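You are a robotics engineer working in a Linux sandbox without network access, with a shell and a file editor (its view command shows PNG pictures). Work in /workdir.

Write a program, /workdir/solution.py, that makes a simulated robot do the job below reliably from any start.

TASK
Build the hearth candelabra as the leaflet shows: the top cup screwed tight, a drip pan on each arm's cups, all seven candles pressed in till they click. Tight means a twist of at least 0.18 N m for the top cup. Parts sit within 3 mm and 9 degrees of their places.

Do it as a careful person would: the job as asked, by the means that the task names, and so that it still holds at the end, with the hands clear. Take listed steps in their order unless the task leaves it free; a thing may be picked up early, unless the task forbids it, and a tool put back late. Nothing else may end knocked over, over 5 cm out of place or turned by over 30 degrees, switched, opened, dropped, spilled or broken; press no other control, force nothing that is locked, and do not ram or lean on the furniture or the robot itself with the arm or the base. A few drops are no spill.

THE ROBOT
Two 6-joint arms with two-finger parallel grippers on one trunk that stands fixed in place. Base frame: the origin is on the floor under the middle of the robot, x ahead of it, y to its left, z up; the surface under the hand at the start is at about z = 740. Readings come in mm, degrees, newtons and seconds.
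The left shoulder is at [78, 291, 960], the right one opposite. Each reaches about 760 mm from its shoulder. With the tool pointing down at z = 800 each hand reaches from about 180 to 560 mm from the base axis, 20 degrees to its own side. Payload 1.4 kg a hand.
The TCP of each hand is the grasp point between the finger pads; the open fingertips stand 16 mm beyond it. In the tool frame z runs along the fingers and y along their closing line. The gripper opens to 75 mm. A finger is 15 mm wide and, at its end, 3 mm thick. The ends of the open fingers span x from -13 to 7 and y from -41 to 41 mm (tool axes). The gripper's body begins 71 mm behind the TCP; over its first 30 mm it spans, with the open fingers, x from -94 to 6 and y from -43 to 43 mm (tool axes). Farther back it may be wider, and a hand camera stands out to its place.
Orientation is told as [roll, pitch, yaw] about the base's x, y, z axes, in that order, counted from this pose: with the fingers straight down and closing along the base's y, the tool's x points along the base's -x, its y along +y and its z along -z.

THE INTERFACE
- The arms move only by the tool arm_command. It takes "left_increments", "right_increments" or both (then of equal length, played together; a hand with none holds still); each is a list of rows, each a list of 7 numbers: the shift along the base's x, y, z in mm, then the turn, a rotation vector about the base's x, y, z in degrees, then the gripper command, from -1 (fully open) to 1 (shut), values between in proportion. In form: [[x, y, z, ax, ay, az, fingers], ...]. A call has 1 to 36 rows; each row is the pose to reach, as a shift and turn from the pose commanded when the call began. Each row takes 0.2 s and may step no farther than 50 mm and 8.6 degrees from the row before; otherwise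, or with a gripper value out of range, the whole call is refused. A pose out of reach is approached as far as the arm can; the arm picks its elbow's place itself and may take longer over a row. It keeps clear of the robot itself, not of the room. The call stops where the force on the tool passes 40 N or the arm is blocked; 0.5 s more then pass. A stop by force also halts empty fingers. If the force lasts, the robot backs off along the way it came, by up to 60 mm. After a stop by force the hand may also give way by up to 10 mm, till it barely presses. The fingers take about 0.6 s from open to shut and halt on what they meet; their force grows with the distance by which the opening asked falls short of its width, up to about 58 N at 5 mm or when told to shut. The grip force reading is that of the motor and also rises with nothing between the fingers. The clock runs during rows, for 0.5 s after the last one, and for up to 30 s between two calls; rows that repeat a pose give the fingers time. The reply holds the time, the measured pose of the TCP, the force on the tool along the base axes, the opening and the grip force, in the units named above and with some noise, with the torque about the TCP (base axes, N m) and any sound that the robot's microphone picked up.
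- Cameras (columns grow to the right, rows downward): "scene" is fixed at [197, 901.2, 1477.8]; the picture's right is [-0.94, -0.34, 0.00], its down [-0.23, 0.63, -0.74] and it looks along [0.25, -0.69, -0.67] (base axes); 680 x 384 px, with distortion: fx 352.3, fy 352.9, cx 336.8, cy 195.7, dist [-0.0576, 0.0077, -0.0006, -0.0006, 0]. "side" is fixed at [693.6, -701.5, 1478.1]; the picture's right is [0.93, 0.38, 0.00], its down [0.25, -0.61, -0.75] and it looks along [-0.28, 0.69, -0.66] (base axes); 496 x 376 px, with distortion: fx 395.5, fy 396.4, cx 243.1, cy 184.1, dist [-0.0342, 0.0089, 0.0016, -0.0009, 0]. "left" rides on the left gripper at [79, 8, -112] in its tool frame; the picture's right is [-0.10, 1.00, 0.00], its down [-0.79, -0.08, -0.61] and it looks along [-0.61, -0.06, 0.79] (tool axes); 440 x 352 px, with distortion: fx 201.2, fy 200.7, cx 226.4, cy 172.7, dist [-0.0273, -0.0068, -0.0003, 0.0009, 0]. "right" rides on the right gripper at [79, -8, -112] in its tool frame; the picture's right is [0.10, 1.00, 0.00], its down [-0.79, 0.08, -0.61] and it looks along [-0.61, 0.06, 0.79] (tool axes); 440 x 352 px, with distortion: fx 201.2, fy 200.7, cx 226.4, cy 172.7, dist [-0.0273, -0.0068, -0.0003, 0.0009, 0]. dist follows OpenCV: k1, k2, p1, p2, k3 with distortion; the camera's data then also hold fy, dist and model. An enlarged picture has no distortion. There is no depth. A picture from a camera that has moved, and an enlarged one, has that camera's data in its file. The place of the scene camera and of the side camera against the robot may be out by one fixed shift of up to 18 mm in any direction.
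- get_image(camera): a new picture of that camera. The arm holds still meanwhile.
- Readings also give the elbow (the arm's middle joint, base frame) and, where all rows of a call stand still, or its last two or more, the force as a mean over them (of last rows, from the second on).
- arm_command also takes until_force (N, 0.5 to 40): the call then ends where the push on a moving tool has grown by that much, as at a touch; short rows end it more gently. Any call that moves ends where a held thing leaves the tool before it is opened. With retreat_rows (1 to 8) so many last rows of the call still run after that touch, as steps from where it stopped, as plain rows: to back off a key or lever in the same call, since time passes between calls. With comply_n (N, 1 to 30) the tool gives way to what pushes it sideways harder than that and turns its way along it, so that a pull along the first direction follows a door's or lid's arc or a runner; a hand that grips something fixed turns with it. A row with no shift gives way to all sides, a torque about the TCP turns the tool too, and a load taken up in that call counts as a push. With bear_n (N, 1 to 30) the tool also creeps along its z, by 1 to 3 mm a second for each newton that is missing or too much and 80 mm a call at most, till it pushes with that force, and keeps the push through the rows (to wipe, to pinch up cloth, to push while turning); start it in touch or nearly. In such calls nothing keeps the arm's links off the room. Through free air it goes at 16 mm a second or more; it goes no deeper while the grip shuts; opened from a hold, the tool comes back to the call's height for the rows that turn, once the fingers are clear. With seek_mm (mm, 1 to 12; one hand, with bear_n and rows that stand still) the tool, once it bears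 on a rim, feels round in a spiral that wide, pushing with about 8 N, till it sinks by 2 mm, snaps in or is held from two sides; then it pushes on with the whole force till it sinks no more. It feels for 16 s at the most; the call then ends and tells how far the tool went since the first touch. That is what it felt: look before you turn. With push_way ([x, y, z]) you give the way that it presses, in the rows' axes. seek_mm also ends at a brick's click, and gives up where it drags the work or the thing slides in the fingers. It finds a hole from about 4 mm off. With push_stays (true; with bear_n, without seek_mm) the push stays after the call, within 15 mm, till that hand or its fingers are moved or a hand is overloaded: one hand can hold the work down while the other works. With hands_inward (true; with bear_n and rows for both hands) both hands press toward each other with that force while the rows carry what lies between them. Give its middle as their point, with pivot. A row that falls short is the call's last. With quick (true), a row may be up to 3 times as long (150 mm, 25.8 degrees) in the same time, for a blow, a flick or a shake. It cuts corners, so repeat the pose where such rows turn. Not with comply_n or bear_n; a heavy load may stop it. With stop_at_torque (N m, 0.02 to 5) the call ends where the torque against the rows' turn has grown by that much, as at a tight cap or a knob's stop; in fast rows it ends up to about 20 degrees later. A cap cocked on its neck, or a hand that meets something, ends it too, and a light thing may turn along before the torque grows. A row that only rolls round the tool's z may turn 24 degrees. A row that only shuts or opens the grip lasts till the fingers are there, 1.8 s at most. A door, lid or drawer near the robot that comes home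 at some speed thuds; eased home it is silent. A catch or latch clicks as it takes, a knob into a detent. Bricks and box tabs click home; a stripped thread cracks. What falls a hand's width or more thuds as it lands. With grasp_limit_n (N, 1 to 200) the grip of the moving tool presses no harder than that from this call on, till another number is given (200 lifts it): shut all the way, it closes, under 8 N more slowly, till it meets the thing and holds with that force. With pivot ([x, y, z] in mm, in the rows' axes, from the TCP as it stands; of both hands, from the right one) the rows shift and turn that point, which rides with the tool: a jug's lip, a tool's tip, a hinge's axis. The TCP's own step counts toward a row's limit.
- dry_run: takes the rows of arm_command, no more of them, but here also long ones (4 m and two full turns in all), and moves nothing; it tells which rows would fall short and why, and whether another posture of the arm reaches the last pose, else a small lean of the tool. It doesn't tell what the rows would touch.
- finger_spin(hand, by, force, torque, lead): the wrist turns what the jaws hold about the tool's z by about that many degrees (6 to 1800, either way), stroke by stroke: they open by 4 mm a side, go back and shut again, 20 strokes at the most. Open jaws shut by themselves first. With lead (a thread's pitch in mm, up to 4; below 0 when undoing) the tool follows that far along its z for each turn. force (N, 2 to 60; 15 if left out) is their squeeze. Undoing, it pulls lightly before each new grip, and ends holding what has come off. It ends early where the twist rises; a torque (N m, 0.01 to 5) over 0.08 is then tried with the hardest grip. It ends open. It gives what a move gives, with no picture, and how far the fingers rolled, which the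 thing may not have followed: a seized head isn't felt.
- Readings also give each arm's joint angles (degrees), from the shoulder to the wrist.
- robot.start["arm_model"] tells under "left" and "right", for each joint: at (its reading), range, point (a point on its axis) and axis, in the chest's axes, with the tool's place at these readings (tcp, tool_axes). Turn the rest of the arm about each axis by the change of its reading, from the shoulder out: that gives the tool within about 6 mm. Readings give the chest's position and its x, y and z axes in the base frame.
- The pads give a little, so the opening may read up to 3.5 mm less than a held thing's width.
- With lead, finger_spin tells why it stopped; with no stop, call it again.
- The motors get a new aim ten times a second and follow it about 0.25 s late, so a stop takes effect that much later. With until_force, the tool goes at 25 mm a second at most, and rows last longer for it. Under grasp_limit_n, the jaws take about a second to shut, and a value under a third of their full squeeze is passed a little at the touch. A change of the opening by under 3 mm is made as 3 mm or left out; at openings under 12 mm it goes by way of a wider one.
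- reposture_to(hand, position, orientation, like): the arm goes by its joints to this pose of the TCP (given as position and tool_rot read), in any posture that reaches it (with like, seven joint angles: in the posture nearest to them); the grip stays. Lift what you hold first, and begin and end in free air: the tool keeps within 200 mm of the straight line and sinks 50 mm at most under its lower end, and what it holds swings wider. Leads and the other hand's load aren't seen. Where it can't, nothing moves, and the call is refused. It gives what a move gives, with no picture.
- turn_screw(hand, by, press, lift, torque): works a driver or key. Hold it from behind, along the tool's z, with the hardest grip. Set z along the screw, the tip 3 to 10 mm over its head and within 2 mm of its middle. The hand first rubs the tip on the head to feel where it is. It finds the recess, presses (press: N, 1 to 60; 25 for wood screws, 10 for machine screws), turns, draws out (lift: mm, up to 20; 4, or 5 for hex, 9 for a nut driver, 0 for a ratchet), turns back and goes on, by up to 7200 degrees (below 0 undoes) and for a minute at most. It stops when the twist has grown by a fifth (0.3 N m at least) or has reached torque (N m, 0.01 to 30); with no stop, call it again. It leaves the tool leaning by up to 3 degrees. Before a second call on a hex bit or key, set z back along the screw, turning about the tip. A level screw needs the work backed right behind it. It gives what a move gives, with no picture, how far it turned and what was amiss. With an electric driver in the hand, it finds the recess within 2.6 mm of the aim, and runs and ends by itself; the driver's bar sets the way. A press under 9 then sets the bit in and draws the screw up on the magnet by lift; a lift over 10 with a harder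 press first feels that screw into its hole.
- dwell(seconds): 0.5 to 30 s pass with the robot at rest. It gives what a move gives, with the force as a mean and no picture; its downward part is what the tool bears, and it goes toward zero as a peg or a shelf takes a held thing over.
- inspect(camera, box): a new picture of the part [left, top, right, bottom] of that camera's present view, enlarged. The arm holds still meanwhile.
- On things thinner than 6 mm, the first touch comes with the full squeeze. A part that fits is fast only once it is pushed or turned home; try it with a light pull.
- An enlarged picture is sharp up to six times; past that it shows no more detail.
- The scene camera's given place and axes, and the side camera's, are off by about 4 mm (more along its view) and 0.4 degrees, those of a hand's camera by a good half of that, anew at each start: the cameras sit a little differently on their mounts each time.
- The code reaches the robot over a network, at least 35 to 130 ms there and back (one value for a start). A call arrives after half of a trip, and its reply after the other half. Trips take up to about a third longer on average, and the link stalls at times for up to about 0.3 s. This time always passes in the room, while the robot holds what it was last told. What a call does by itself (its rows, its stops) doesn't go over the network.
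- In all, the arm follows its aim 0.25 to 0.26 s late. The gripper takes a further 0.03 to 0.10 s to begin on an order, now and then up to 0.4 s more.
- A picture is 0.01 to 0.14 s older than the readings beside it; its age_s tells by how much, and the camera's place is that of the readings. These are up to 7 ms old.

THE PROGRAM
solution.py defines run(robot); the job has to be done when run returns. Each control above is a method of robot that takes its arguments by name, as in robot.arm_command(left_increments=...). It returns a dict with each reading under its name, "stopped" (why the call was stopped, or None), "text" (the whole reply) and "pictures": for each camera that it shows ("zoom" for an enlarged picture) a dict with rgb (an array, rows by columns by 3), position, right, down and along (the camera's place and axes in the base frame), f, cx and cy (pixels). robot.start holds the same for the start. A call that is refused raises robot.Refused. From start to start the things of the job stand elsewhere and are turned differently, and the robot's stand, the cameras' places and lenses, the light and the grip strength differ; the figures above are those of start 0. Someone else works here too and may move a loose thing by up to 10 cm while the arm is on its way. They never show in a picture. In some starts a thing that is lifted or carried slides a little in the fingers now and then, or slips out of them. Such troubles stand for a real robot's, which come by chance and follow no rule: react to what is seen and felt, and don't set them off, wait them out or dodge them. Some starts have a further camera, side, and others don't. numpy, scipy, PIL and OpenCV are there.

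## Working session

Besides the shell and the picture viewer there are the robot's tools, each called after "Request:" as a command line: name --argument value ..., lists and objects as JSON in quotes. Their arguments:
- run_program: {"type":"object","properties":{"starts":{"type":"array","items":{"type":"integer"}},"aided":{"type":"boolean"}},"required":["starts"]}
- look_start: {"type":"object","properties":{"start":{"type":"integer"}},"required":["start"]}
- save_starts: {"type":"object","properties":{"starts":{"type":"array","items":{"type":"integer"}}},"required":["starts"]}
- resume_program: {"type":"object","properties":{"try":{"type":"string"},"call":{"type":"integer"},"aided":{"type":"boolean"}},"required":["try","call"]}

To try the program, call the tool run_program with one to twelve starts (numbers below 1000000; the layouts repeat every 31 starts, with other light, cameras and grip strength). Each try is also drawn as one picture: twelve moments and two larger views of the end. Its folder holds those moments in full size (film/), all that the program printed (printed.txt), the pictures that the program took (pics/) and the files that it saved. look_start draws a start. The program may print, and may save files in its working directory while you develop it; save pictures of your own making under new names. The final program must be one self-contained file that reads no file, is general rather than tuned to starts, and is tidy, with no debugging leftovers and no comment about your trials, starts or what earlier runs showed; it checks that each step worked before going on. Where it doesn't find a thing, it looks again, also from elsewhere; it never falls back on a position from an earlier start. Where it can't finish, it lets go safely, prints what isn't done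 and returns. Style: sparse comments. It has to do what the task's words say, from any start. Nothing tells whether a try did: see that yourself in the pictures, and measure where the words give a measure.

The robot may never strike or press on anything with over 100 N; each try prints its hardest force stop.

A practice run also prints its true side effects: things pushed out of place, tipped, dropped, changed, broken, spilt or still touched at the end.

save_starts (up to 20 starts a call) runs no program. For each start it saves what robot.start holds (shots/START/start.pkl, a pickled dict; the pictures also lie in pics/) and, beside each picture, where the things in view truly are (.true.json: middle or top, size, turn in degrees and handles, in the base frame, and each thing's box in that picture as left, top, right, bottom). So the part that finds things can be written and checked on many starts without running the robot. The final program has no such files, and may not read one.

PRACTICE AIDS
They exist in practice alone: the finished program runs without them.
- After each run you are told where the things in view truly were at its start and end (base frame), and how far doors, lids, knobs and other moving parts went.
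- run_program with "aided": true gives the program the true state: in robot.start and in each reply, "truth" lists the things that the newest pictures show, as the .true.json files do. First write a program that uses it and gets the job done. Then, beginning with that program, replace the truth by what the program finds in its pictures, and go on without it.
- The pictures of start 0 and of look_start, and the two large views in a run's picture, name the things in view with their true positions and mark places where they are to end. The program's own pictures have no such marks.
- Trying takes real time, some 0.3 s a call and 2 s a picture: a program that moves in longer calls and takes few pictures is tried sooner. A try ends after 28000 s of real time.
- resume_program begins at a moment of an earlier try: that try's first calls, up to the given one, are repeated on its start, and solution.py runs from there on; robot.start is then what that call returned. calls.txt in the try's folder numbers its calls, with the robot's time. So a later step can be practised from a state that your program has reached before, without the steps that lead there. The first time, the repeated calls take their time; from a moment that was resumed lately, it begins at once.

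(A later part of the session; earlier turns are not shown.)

View /workdir/runs/052_start1063/film.png

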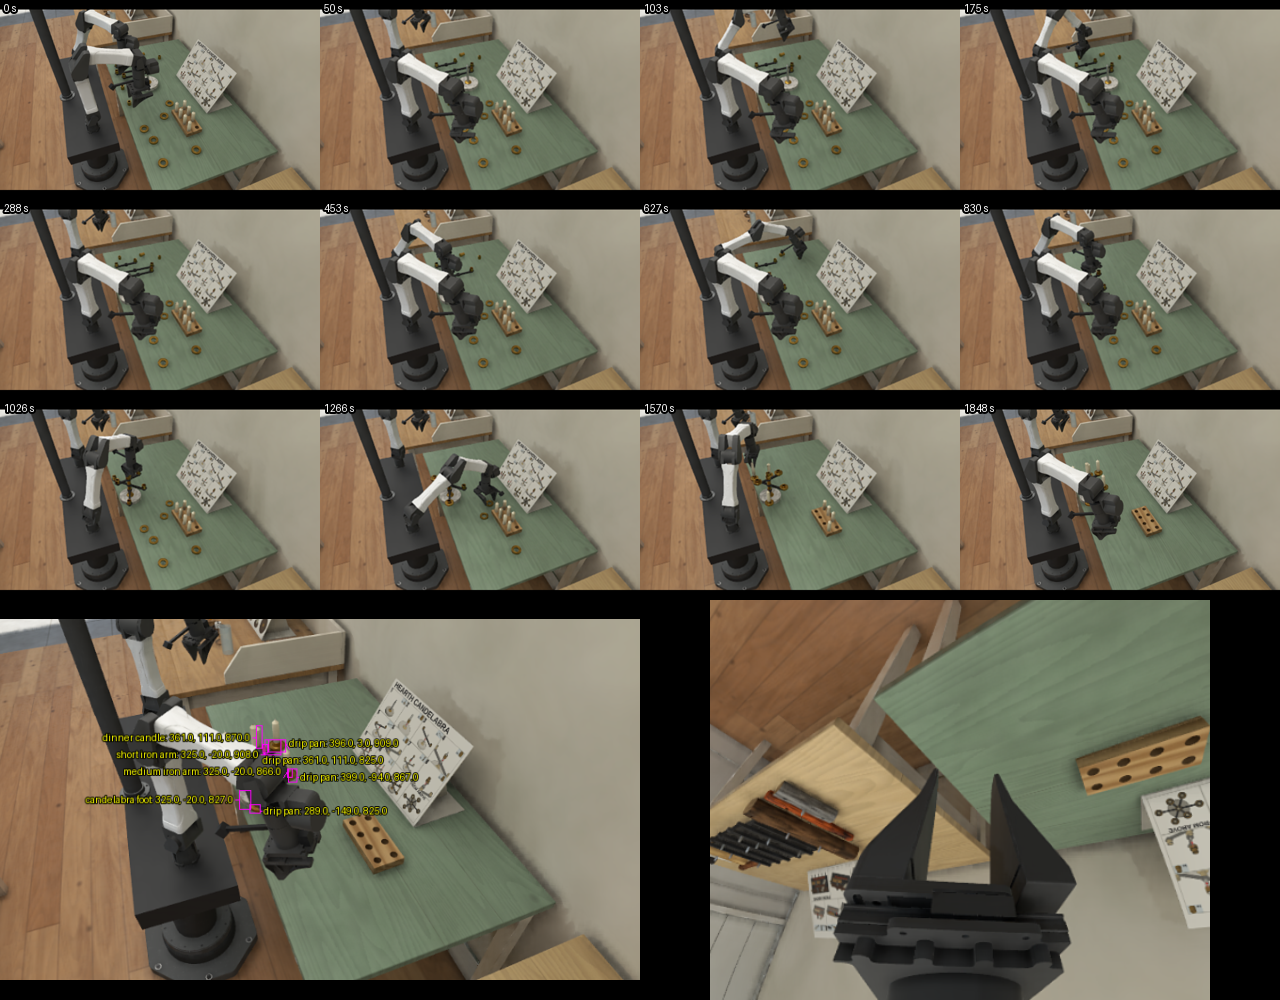

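```bash
cd /workdir; sed -n 938,944p solution.py; sed -n 1233,1272p solution.py; sed -n 2170,2336p solution.py
```

```text
    def fingers(self, opening, **options):
        self.opening = float(np.clip(opening, 0, 75))
        rows = [[0, 0, 0, 0, 0, 0, 1 - self.opening / 37.5]] * 3
        self.take(self.call("arm_command", **{self.side + "_increments": rows}, **options))

    # -- pictures

    def is_free(self, hand, T, margin):
        q, space = hand.joints(T), self.space(other=self.other(hand))
        return joint_margin(q) > 1 and space.clearance(hand.spheres(q, 75, hand.load)) > margin

    def withdraw(self, hand):
        """Moves a hand a little way straight up, or aside where there is more room that way."""
        space, start = self.space(other=self.other(hand)), hand.pose
        ways = [UP, -start[:3, 2]] + [unit(heading(a) + rise * UP) for a in range(0, 360, 30) for rise in (0.1, 1, 3)]

        def merit(way):
            path = np.array(hand.line(shifted(start, 40 * way), 5))
            gaps = space.clearance(hand.spheres(path, hand.width, hand.load))
            return min(gaps.min(), 3) + min(gaps[-1], 20) / 10 + len(path) / 3 + 2 * (way is UP) + way[2]
        hand.slide(shifted(start, 40 * max(ways, key=merit)))

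    def travel(self, hand, T, margin=25.0):
        goal = hand.joints(T)
        if joint_margin(goal) < 0:
            raise Trouble("a pose is out of reach")
        for room in (margin, margin / 2):
            nodes = route(hand, goal, self.space(other=self.other(hand)), room)
            if nodes is not None:
                break
        else:
            raise Trouble("there is no free way")
        path = []
        for a, b in zip(nodes, nodes[1:]):
            steps = between(a, b, 30)
            path += [(a + steps[0]) / 2] + steps[:-1] + [b + (a - b) / len(steps) * k for k in (0.5, 0.15, 0)]
        hand.bias *= 0.5
        hand.follow(path)
        hand.resync()

    def park(self, hand):
        T = tool_pose((250, 520 * SIDE[hand.side], TABLE + 250), 35 * SIDE[hand.side], 15)
        if apart(hand.pose, T) > 40:
            self.travel(hand, T)

    # -- planning

        return thing
    holder = bench.of(seat.holder)[0]
    thing = bench.add(seat.kind, holder.pose @ place_of(seat), holder, SEATED)
    thing.seat = seat
    return thing if is_on_holder(bench, bench.latest, thing, 0.6) else None


def release(bench, hand, seat, place):
    """Lets the held part go at its seat and lifts the hand. A candle has to have clicked; the cup is still loose."""
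    thing, holder = hand.held, bench.of(seat.holder)[0]
    thing.seat, thing.home = seat, seat.kind is CANDLE and "snap" in hand.heard
    rise = seat.mouth + 14 - (inv(holder.pose) @ thing.pose)[2, 3]
    let_go(bench, hand, holder.pose @ at_height(place, THREAD_START if seat.kind is CUP else seat.z), holder, SEATED)
    hand.slide(raised(hand.pose, max(rise, hover_over(thing, hand.pose))))
    if thing.home:
        bench.measure(hand, thing)
    elif confirm(bench, hand, thing) and seat.kind not in (CUP, CANDLE):
        thing.home = True
    elif seat.kind is not CUP:
        raise Trouble(f"the {seat.name} isn't home")


def choose(bench, seat):
    """The part that is best brought to a seat and the plan for it; where none can be, something is shifted first."""
    target, ghosts = target_of(bench, seat), ghosts_at(bench.of(FOOT)[0].pose)

    def is_handy(thing):
        plan = bench.plan(thing, target)
        return plan is not None and plan.merit > (-1.5 - len(thing.tries) if seat.kind is CUP else -np.inf)

    for _ in range(8):
        parts = [t for t in bench.of(seat.kind) if t.seat is None]
        plans = [(bench.plan(t, target), t) for t in parts]
        best = max(((plan, t) for plan, t in plans if plan), key=lambda item: item[0].merit, default=None)
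        if best and is_handy(best[1]):
            return best
        stops = ((t, next_stop(bench, t, functools.partial(is_handy, t), ghosts)) for t in parts)
        thing, stop = next(((t, stop) for t, stop in stops if stop), (None, None))
        if stop:
            move(bench, thing, stop)
        elif best:
            return best
        elif not any(t.kind is PAN and drag(bench, t, ghosts) or clear_way(bench, t, ghosts) for t in parts):
            break
    for thing in parts + loose_parts(bench):
        bench.forget(thing)
    raise Trouble(f"no {seat.kind.name} can be brought to its place")


def nearest_place(target, thing):
    return min(target.places, key=lambda T: np.linalg.norm(twist_to(target.frame @ T, np.zeros(3), thing.pose)))


def fit_part(bench, seat):
    """Brings a part to its seat, or takes hold of the one that is there but isn't home, and puts it home."""
    target, thing = target_of(bench, seat), part_at(bench, seat)
    if thing is None:
        plan, thing = choose(bench, seat)
        pick(bench, thing, plan)
        place = insert(bench, plan.hand, seat)
    elif seat.kind is CUP:
        return screw_on(bench, thing)
    elif confirm(bench, bench.latest, thing) and seat.kind is not CANDLE:
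        thing.home = True
        return
    else:
        plan = bench.plan(thing, target)
        if plan is None:
            raise Trouble(f"the {seat.name} isn't home and can't be reached")
        grip(bench, thing, plan)
        place = nearest_place(target, thing)
        if seat.holder is not FOOT:
            plan.hand.settle(target.frame @ place @ inv(thing.T), 2, 1)
        elif not (look_at_held(bench, plan.hand) and descend(bench, plan.hand, seat, place)):
            raise Trouble(f"the {seat.name} sticks on the rod")
    if seat.kind is CANDLE:
        press(plan.hand, target.frame @ place @ inv(thing.T))
    release(bench, plan.hand, seat, place)


# ---------------------------------------------------------------- the job

MOST_STEPS, MOST_FAILURES = 100, 12


def undone(bench):
    return [seat for seat in SEATS if not any(t.seat is seat and t.home for t in bench.things)]


def put_aside(bench, hand):
    """Sets the held thing on the table, away from the places where that has failed."""
    thing = hand.held
    thing.seat = None
    look_at_held(bench, hand)
    ghosts = [g for foot in bench.of(FOOT) if foot.home for g in ghosts_at(foot.pose)]
    stops = (stop for tilt in thing.kind.tilts for _, stop in stops_for(bench, thing, ghosts, tilt)
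             if all(apart(stop.places[0], T) > 100 for T in hand.tried_stops))
    for stop in itertools.chain(stops, [] if thing.origin is None else [table_target(thing.kind, thing.origin)]):
        if bench.puts(hand, stop, inv(thing.T), hand.held_width, bench.space()).max() > -np.inf:
            hand.tried_stops.append(stop.places[0])
            return set_down(bench, hand, stop)
    raise Trouble(f"there is no place for the {thing.kind.name}")


def free_hand(bench, hand):
    """Gets a hand empty and clear; a part that is in its seat, or may have fallen into it, is left there."""
    thing, seat = hand.held, [*undone(bench), SEATS[-1]][0]
    if thing and thing.kind is seat.kind and bench.of(FOOT):
        target = target_of(bench, seat)
        place, local = nearest_place(target, thing), inv(target.frame) @ thing.pose
        if np.linalg.norm((local - place)[:2, 3]) < 8 and (hand.dropped or local[2, 3] < seat.mouth - 3):
            return release(bench, hand, seat, place)
    if hand.dropped:
        bench.forget(thing)
        hand.held = None
    if bench.space().clearance(hand.spheres(hand.q, hand.width)) < 15 or hand.held:
        if not hand.held:
            hand.fingers(max(hand.opening, hand.held_width + FINGER_ROOM))
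        bench.withdraw(hand)
    if hand.held:
        put_aside(bench, hand)


def next_step(bench, failures):
    if bench.table_edges is None:
        for hand in bench.hands:
            bench.calibrate(hand)
        survey(bench, bench.hands)
    elif failures:
        look_back(bench, bench.latest)
        survey(bench, [bench.latest, bench.other(bench.latest)])
    if FOOT in bench.missing() or RACK in bench.missing():
        raise Trouble("the foot or the rack isn't found")
    foot = bench.of(FOOT)[0]
    if not foot.home:
        return place_foot(bench)
    if 0 < failures < 4:
        make_room(bench, ghosts_at(foot.pose))
    fit_part(bench, undone(bench)[0])


def work(bench):
    """Takes one step after another; after a failure it frees the hands, looks again and goes on from what it sees."""
    failures, trouble = 0, None
    for _ in range(MOST_STEPS):
        if not undone(bench) or failures == MOST_FAILURES:
            break
        try:
            for hand in bench.hands if failures else ():
                free_hand(bench, hand)
            if undone(bench):
                next_step(bench, failures)
            failures = 0
        except Exception as error:
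            failures, trouble = failures + 1, error
            bench.loosen()
    for tidy, hand in itertools.product([free_hand, Bench.park] if failures else [Bench.park], bench.hands):
            tidy(bench, hand)
    if undone(bench):
        print(f"Stopped: {trouble}. Not done: {', '.join(seat.name for seat in undone(bench))}.")
    else:
        print("The candelabra is built.")


def run(robot):
    work(Bench(robot))
```

```bash
cd /workdir; show(){ echo "== $1"; awk -v a=$2 -v b=$3 'BEGIN{p=0} $1+0>=a-1 && $1+0<=b {if(p>0) printf "%s:%s(%.1f) ", $1, substr($4,1,4), $2-p; p=$2} END{print ""}' runs/052_start$1/calls.txt; }; show 1042 162 171; show 1043 805 828; show 1063 166 177; show 1063 550 562; show 1063 575 600; show 1064 148 166; show 1064 195 213; show 1064 459 470; show 1065 296 312; show 1069 92 104; show 1076 280 309; show 1080 153 171; show 1080 660 683; show 1082 582 593; show 1084 135 152
```

```text
== 1042
162:insp(0.1) 163:arm_(6.5) 164:repo(0.7) 165:insp(0.1) 166:insp(0.2) 167:arm_(2.7) 168:repo(0.7) 169:arm_(1.6) 170:get_(0.0) 171:insp(0.1) 
== 1043
805:insp(0.1) 806:arm_(1.8) 807:arm_(4.0) 808:arm_(3.4) 809:arm_(3.9) 810:arm_(1.4) 811:arm_(3.0) 812:insp(0.0) 813:arm_(2.5) 814:insp(0.1) 815:arm_(5.3) 816:repo(0.7) 817:insp(0.1) 818:arm_(1.8) 819:arm_(2.2) 820:arm_(1.2) 821:arm_(1.4) 822:arm_(2.3) 823:insp(0.2) 824:arm_(2.5) 825:repo(0.8) 826:arm_(1.5) 827:get_(0.1) 828:insp(0.1) 
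== 1063
166:insp(0.1) 167:arm_(8.6) 168:repo(0.7) 169:arm_(6.8) 170:repo(0.8) 171:insp(0.0) 172:insp(0.2) 173:arm_(2.6) 174:repo(0.8) 175:arm_(1.4) 176:get_(0.0) 177:insp(0.1) 
== 1063
550:insp(0.1) 551:arm_(8.0) 552:repo(0.8) 553:insp(0.0) 554:arm_(1.7) 555:arm_(2.8) 556:arm_(1.4) 557:arm_(2.7) 558:arm_(2.8) 559:repo(0.7) 560:arm_(1.6) 561:get_(0.0) 562:insp(0.1) 
== 1063
575:insp(0.1) 576:arm_(8.0) 577:arm_(1.2) 578:repo(0.7) 579:insp(0.1) 580:insp(0.2) 581:arm_(4.2) 582:insp(0.1) 583:insp(0.2) 584:arm_(4.3) 585:insp(0.0) 586:insp(0.3) 587:arm_(4.2) 588:arm_(4.3) 589:insp(0.0) 590:insp(0.3) 591:arm_(3.4) 592:arm_(2.4) 593:arm_(4.0) 594:arm_(1.1) 595:arm_(1.4) 596:arm_(2.3) 597:insp(0.1) 598:arm_(8.1) 599:arm_(1.3) 600:repo(0.8) 
== 1064
148:insp(0.1) 149:arm_(5.5) 150:repo(0.8) 151:arm_(6.5) 152:repo(1.0) 153:insp(0.1) 154:arm_(2.1) 155:arm_(2.8) 156:arm_(4.1) 157:arm_(4.0) 158:arm_(1.5) 159:arm_(1.6) 160:arm_(1.4) 161:arm_(2.5) 162:arm_(3.4) 163:repo(0.9) 164:arm_(1.4) 165:get_(0.2) 166:insp(0.1) 
== 1064
195:insp(0.2) 196:arm_(7.8) 197:repo(0.8) 198:insp(0.1) 199:arm_(1.6) 200:arm_(4.1) 201:arm_(4.1) 202:arm_(2.8) 203:arm_(4.0) 204:arm_(4.1) 205:arm_(1.4) 206:arm_(1.6) 207:arm_(1.3) 208:arm_(2.5) 209:arm_(3.2) 210:repo(0.8) 211:arm_(1.5) 212:get_(0.1) 213:insp(0.1) 
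== 1064
459:insp(0.1) 460:arm_(1.8) 461:arm_(3.3) 462:arm_(1.4) 463:arm_(3.1) 464:insp(0.1) 465:arm_(2.1) 466:arm_(2.5) 467:repo(0.8) 468:arm_(1.8) 469:get_(0.1) 470:insp(0.1) 
== 1065
296:insp(0.2) 297:arm_(7.4) 298:arm_(2.9) 299:repo(0.8) 300:insp(0.1) 301:arm_(1.8) 302:arm_(4.2) 303:arm_(4.1) 304:arm_(3.4) 305:arm_(4.1) 306:arm_(4.0) 307:arm_(1.4) 308:arm_(1.5) 309:arm_(1.4) 310:arm_(2.5) 311:get_(0.1) 312:insp(0.1) 
== 1069
92:insp(0.1) 93:arm_(4.4) 94:repo(0.7) 95:arm_(7.8) 96:arm_(0.8) 97:repo(0.8) 98:insp(0.0) 99:insp(0.2) 100:arm_(2.9) 101:repo(0.8) 102:arm_(1.4) 103:get_(0.0) 104:insp(0.1) 
== 1076
280:arm_(2.3) 281:arm_(4.0) 282:insp(0.0) 283:insp(0.2) 284:arm_(4.1) 285:insp(0.1) 286:insp(0.1) 287:arm_(4.2) 288:insp(0.0) 289:insp(0.2) 290:arm_(3.7) 291:arm_(2.6) 292:arm_(3.9) 293:arm_(2.8) 294:arm_(2.4) 295:arm_(3.9) 296:arm_(3.4) 297:arm_(4.0) 298:arm_(2.3) 299:arm_(4.0) 300:arm_(1.1) 301:arm_(1.4) 302:arm_(2.4) 303:insp(0.0) 304:insp(0.2) 305:arm_(2.2) 306:repo(0.7) 307:arm_(1.6) 308:get_(0.0) 309:insp(0.2) 
== 1080
153:insp(0.1) 154:arm_(8.9) 155:arm_(1.0) 156:repo(0.9) 157:insp(0.1) 158:arm_(1.9) 159:arm_(4.0) 160:arm_(4.2) 161:arm_(3.1) 162:arm_(4.0) 163:arm_(1.6) 164:arm_(1.7) 165:arm_(1.4) 166:arm_(2.5) 167:arm_(2.8) 168:repo(0.8) 169:arm_(1.4) 170:get_(0.2) 171:insp(0.1) 
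== 1080
660:insp(0.3) 661:arm_(4.3) 662:arm_(4.0) 663:insp(0.1) 664:insp(0.3) 665:arm_(2.8) 666:insp(0.1) 667:arm_(8.2) 668:arm_(2.0) 669:repo(0.8) 670:insp(0.2) 671:arm_(2.0) 672:arm_(4.0) 673:arm_(4.0) 674:arm_(2.2) 675:arm_(1.3) 676:arm_(1.4) 677:arm_(2.5) 678:insp(0.1) 679:arm_(3.2) 680:repo(0.8) 681:arm_(1.4) 682:get_(0.2) 683:insp(0.1) 
== 1082
582:insp(0.1) 583:arm_(5.5) 584:repo(0.8) 585:arm_(6.1) 586:repo(0.8) 587:insp(0.1) 588:insp(0.2) 589:arm_(2.7) 590:repo(0.8) 591:arm_(1.3) 592:get_(0.1) 593:insp(0.1) 
== 1084
135:insp(0.1) 136:arm_(6.7) 137:arm_(3.4) 138:repo(0.8) 139:insp(0.1) 140:arm_(1.8) 141:arm_(4.0) 142:arm_(4.0) 143:arm_(2.5) 144:arm_(4.0) 145:arm_(4.0) 146:arm_(2.0) 147:arm_(1.4) 148:arm_(1.4) 149:arm_(1.2) 150:arm_(2.4) 151:get_(0.2) 152:insp(0.1) 
```

```bash
cd /workdir; md5sum solution.py runs/052_start*/solution.py | awk '{print $1}' | sort | uniq -c; python3 -m py_compile solution.py && echo compiles; grep -n "^import\|^from" solution.py; echo '-- file/truth/debug use:'; grep -n -i "open(\|imread\|imwrite\|pickle\|np.load\|truth\|debug\|\.json" solution.py; echo '-- prints:'; grep -n "print(" solution.py; echo '-- torque:'; grep -n "TIGHT\|stop_at_torque" solution.py | head
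```

```text
     13 0347414e6919d73151edefcd8b112aa1
compiles
7:import collections
8:import contextlib
9:import functools
10:import itertools
11:import math
13:import cv2
14:import numpy as np
15:from scipy.sparse.csgraph import dijkstra
16:from scipy.spatial import ConvexHull, cKDTree
17:from scipy.spatial.transform import Rotation
-- file/truth/debug use:
-- prints:
2330:        print(f"Stopped: {trouble}. Not done: {', '.join(seat.name for seat in undone(bench))}.")
2332:        print("The candelabra is built.")
-- torque:
888:            if reply["stopped"] and "stop_at_torque" in options:
1921:TIGHT_READING = 0.48
2093:        if twist > TIGHT_READING:
2097:    return twist > TIGHT_READING
2120:        free = stroke(hand, foot, z, STROKE, stop_at_torque=0.12)
```

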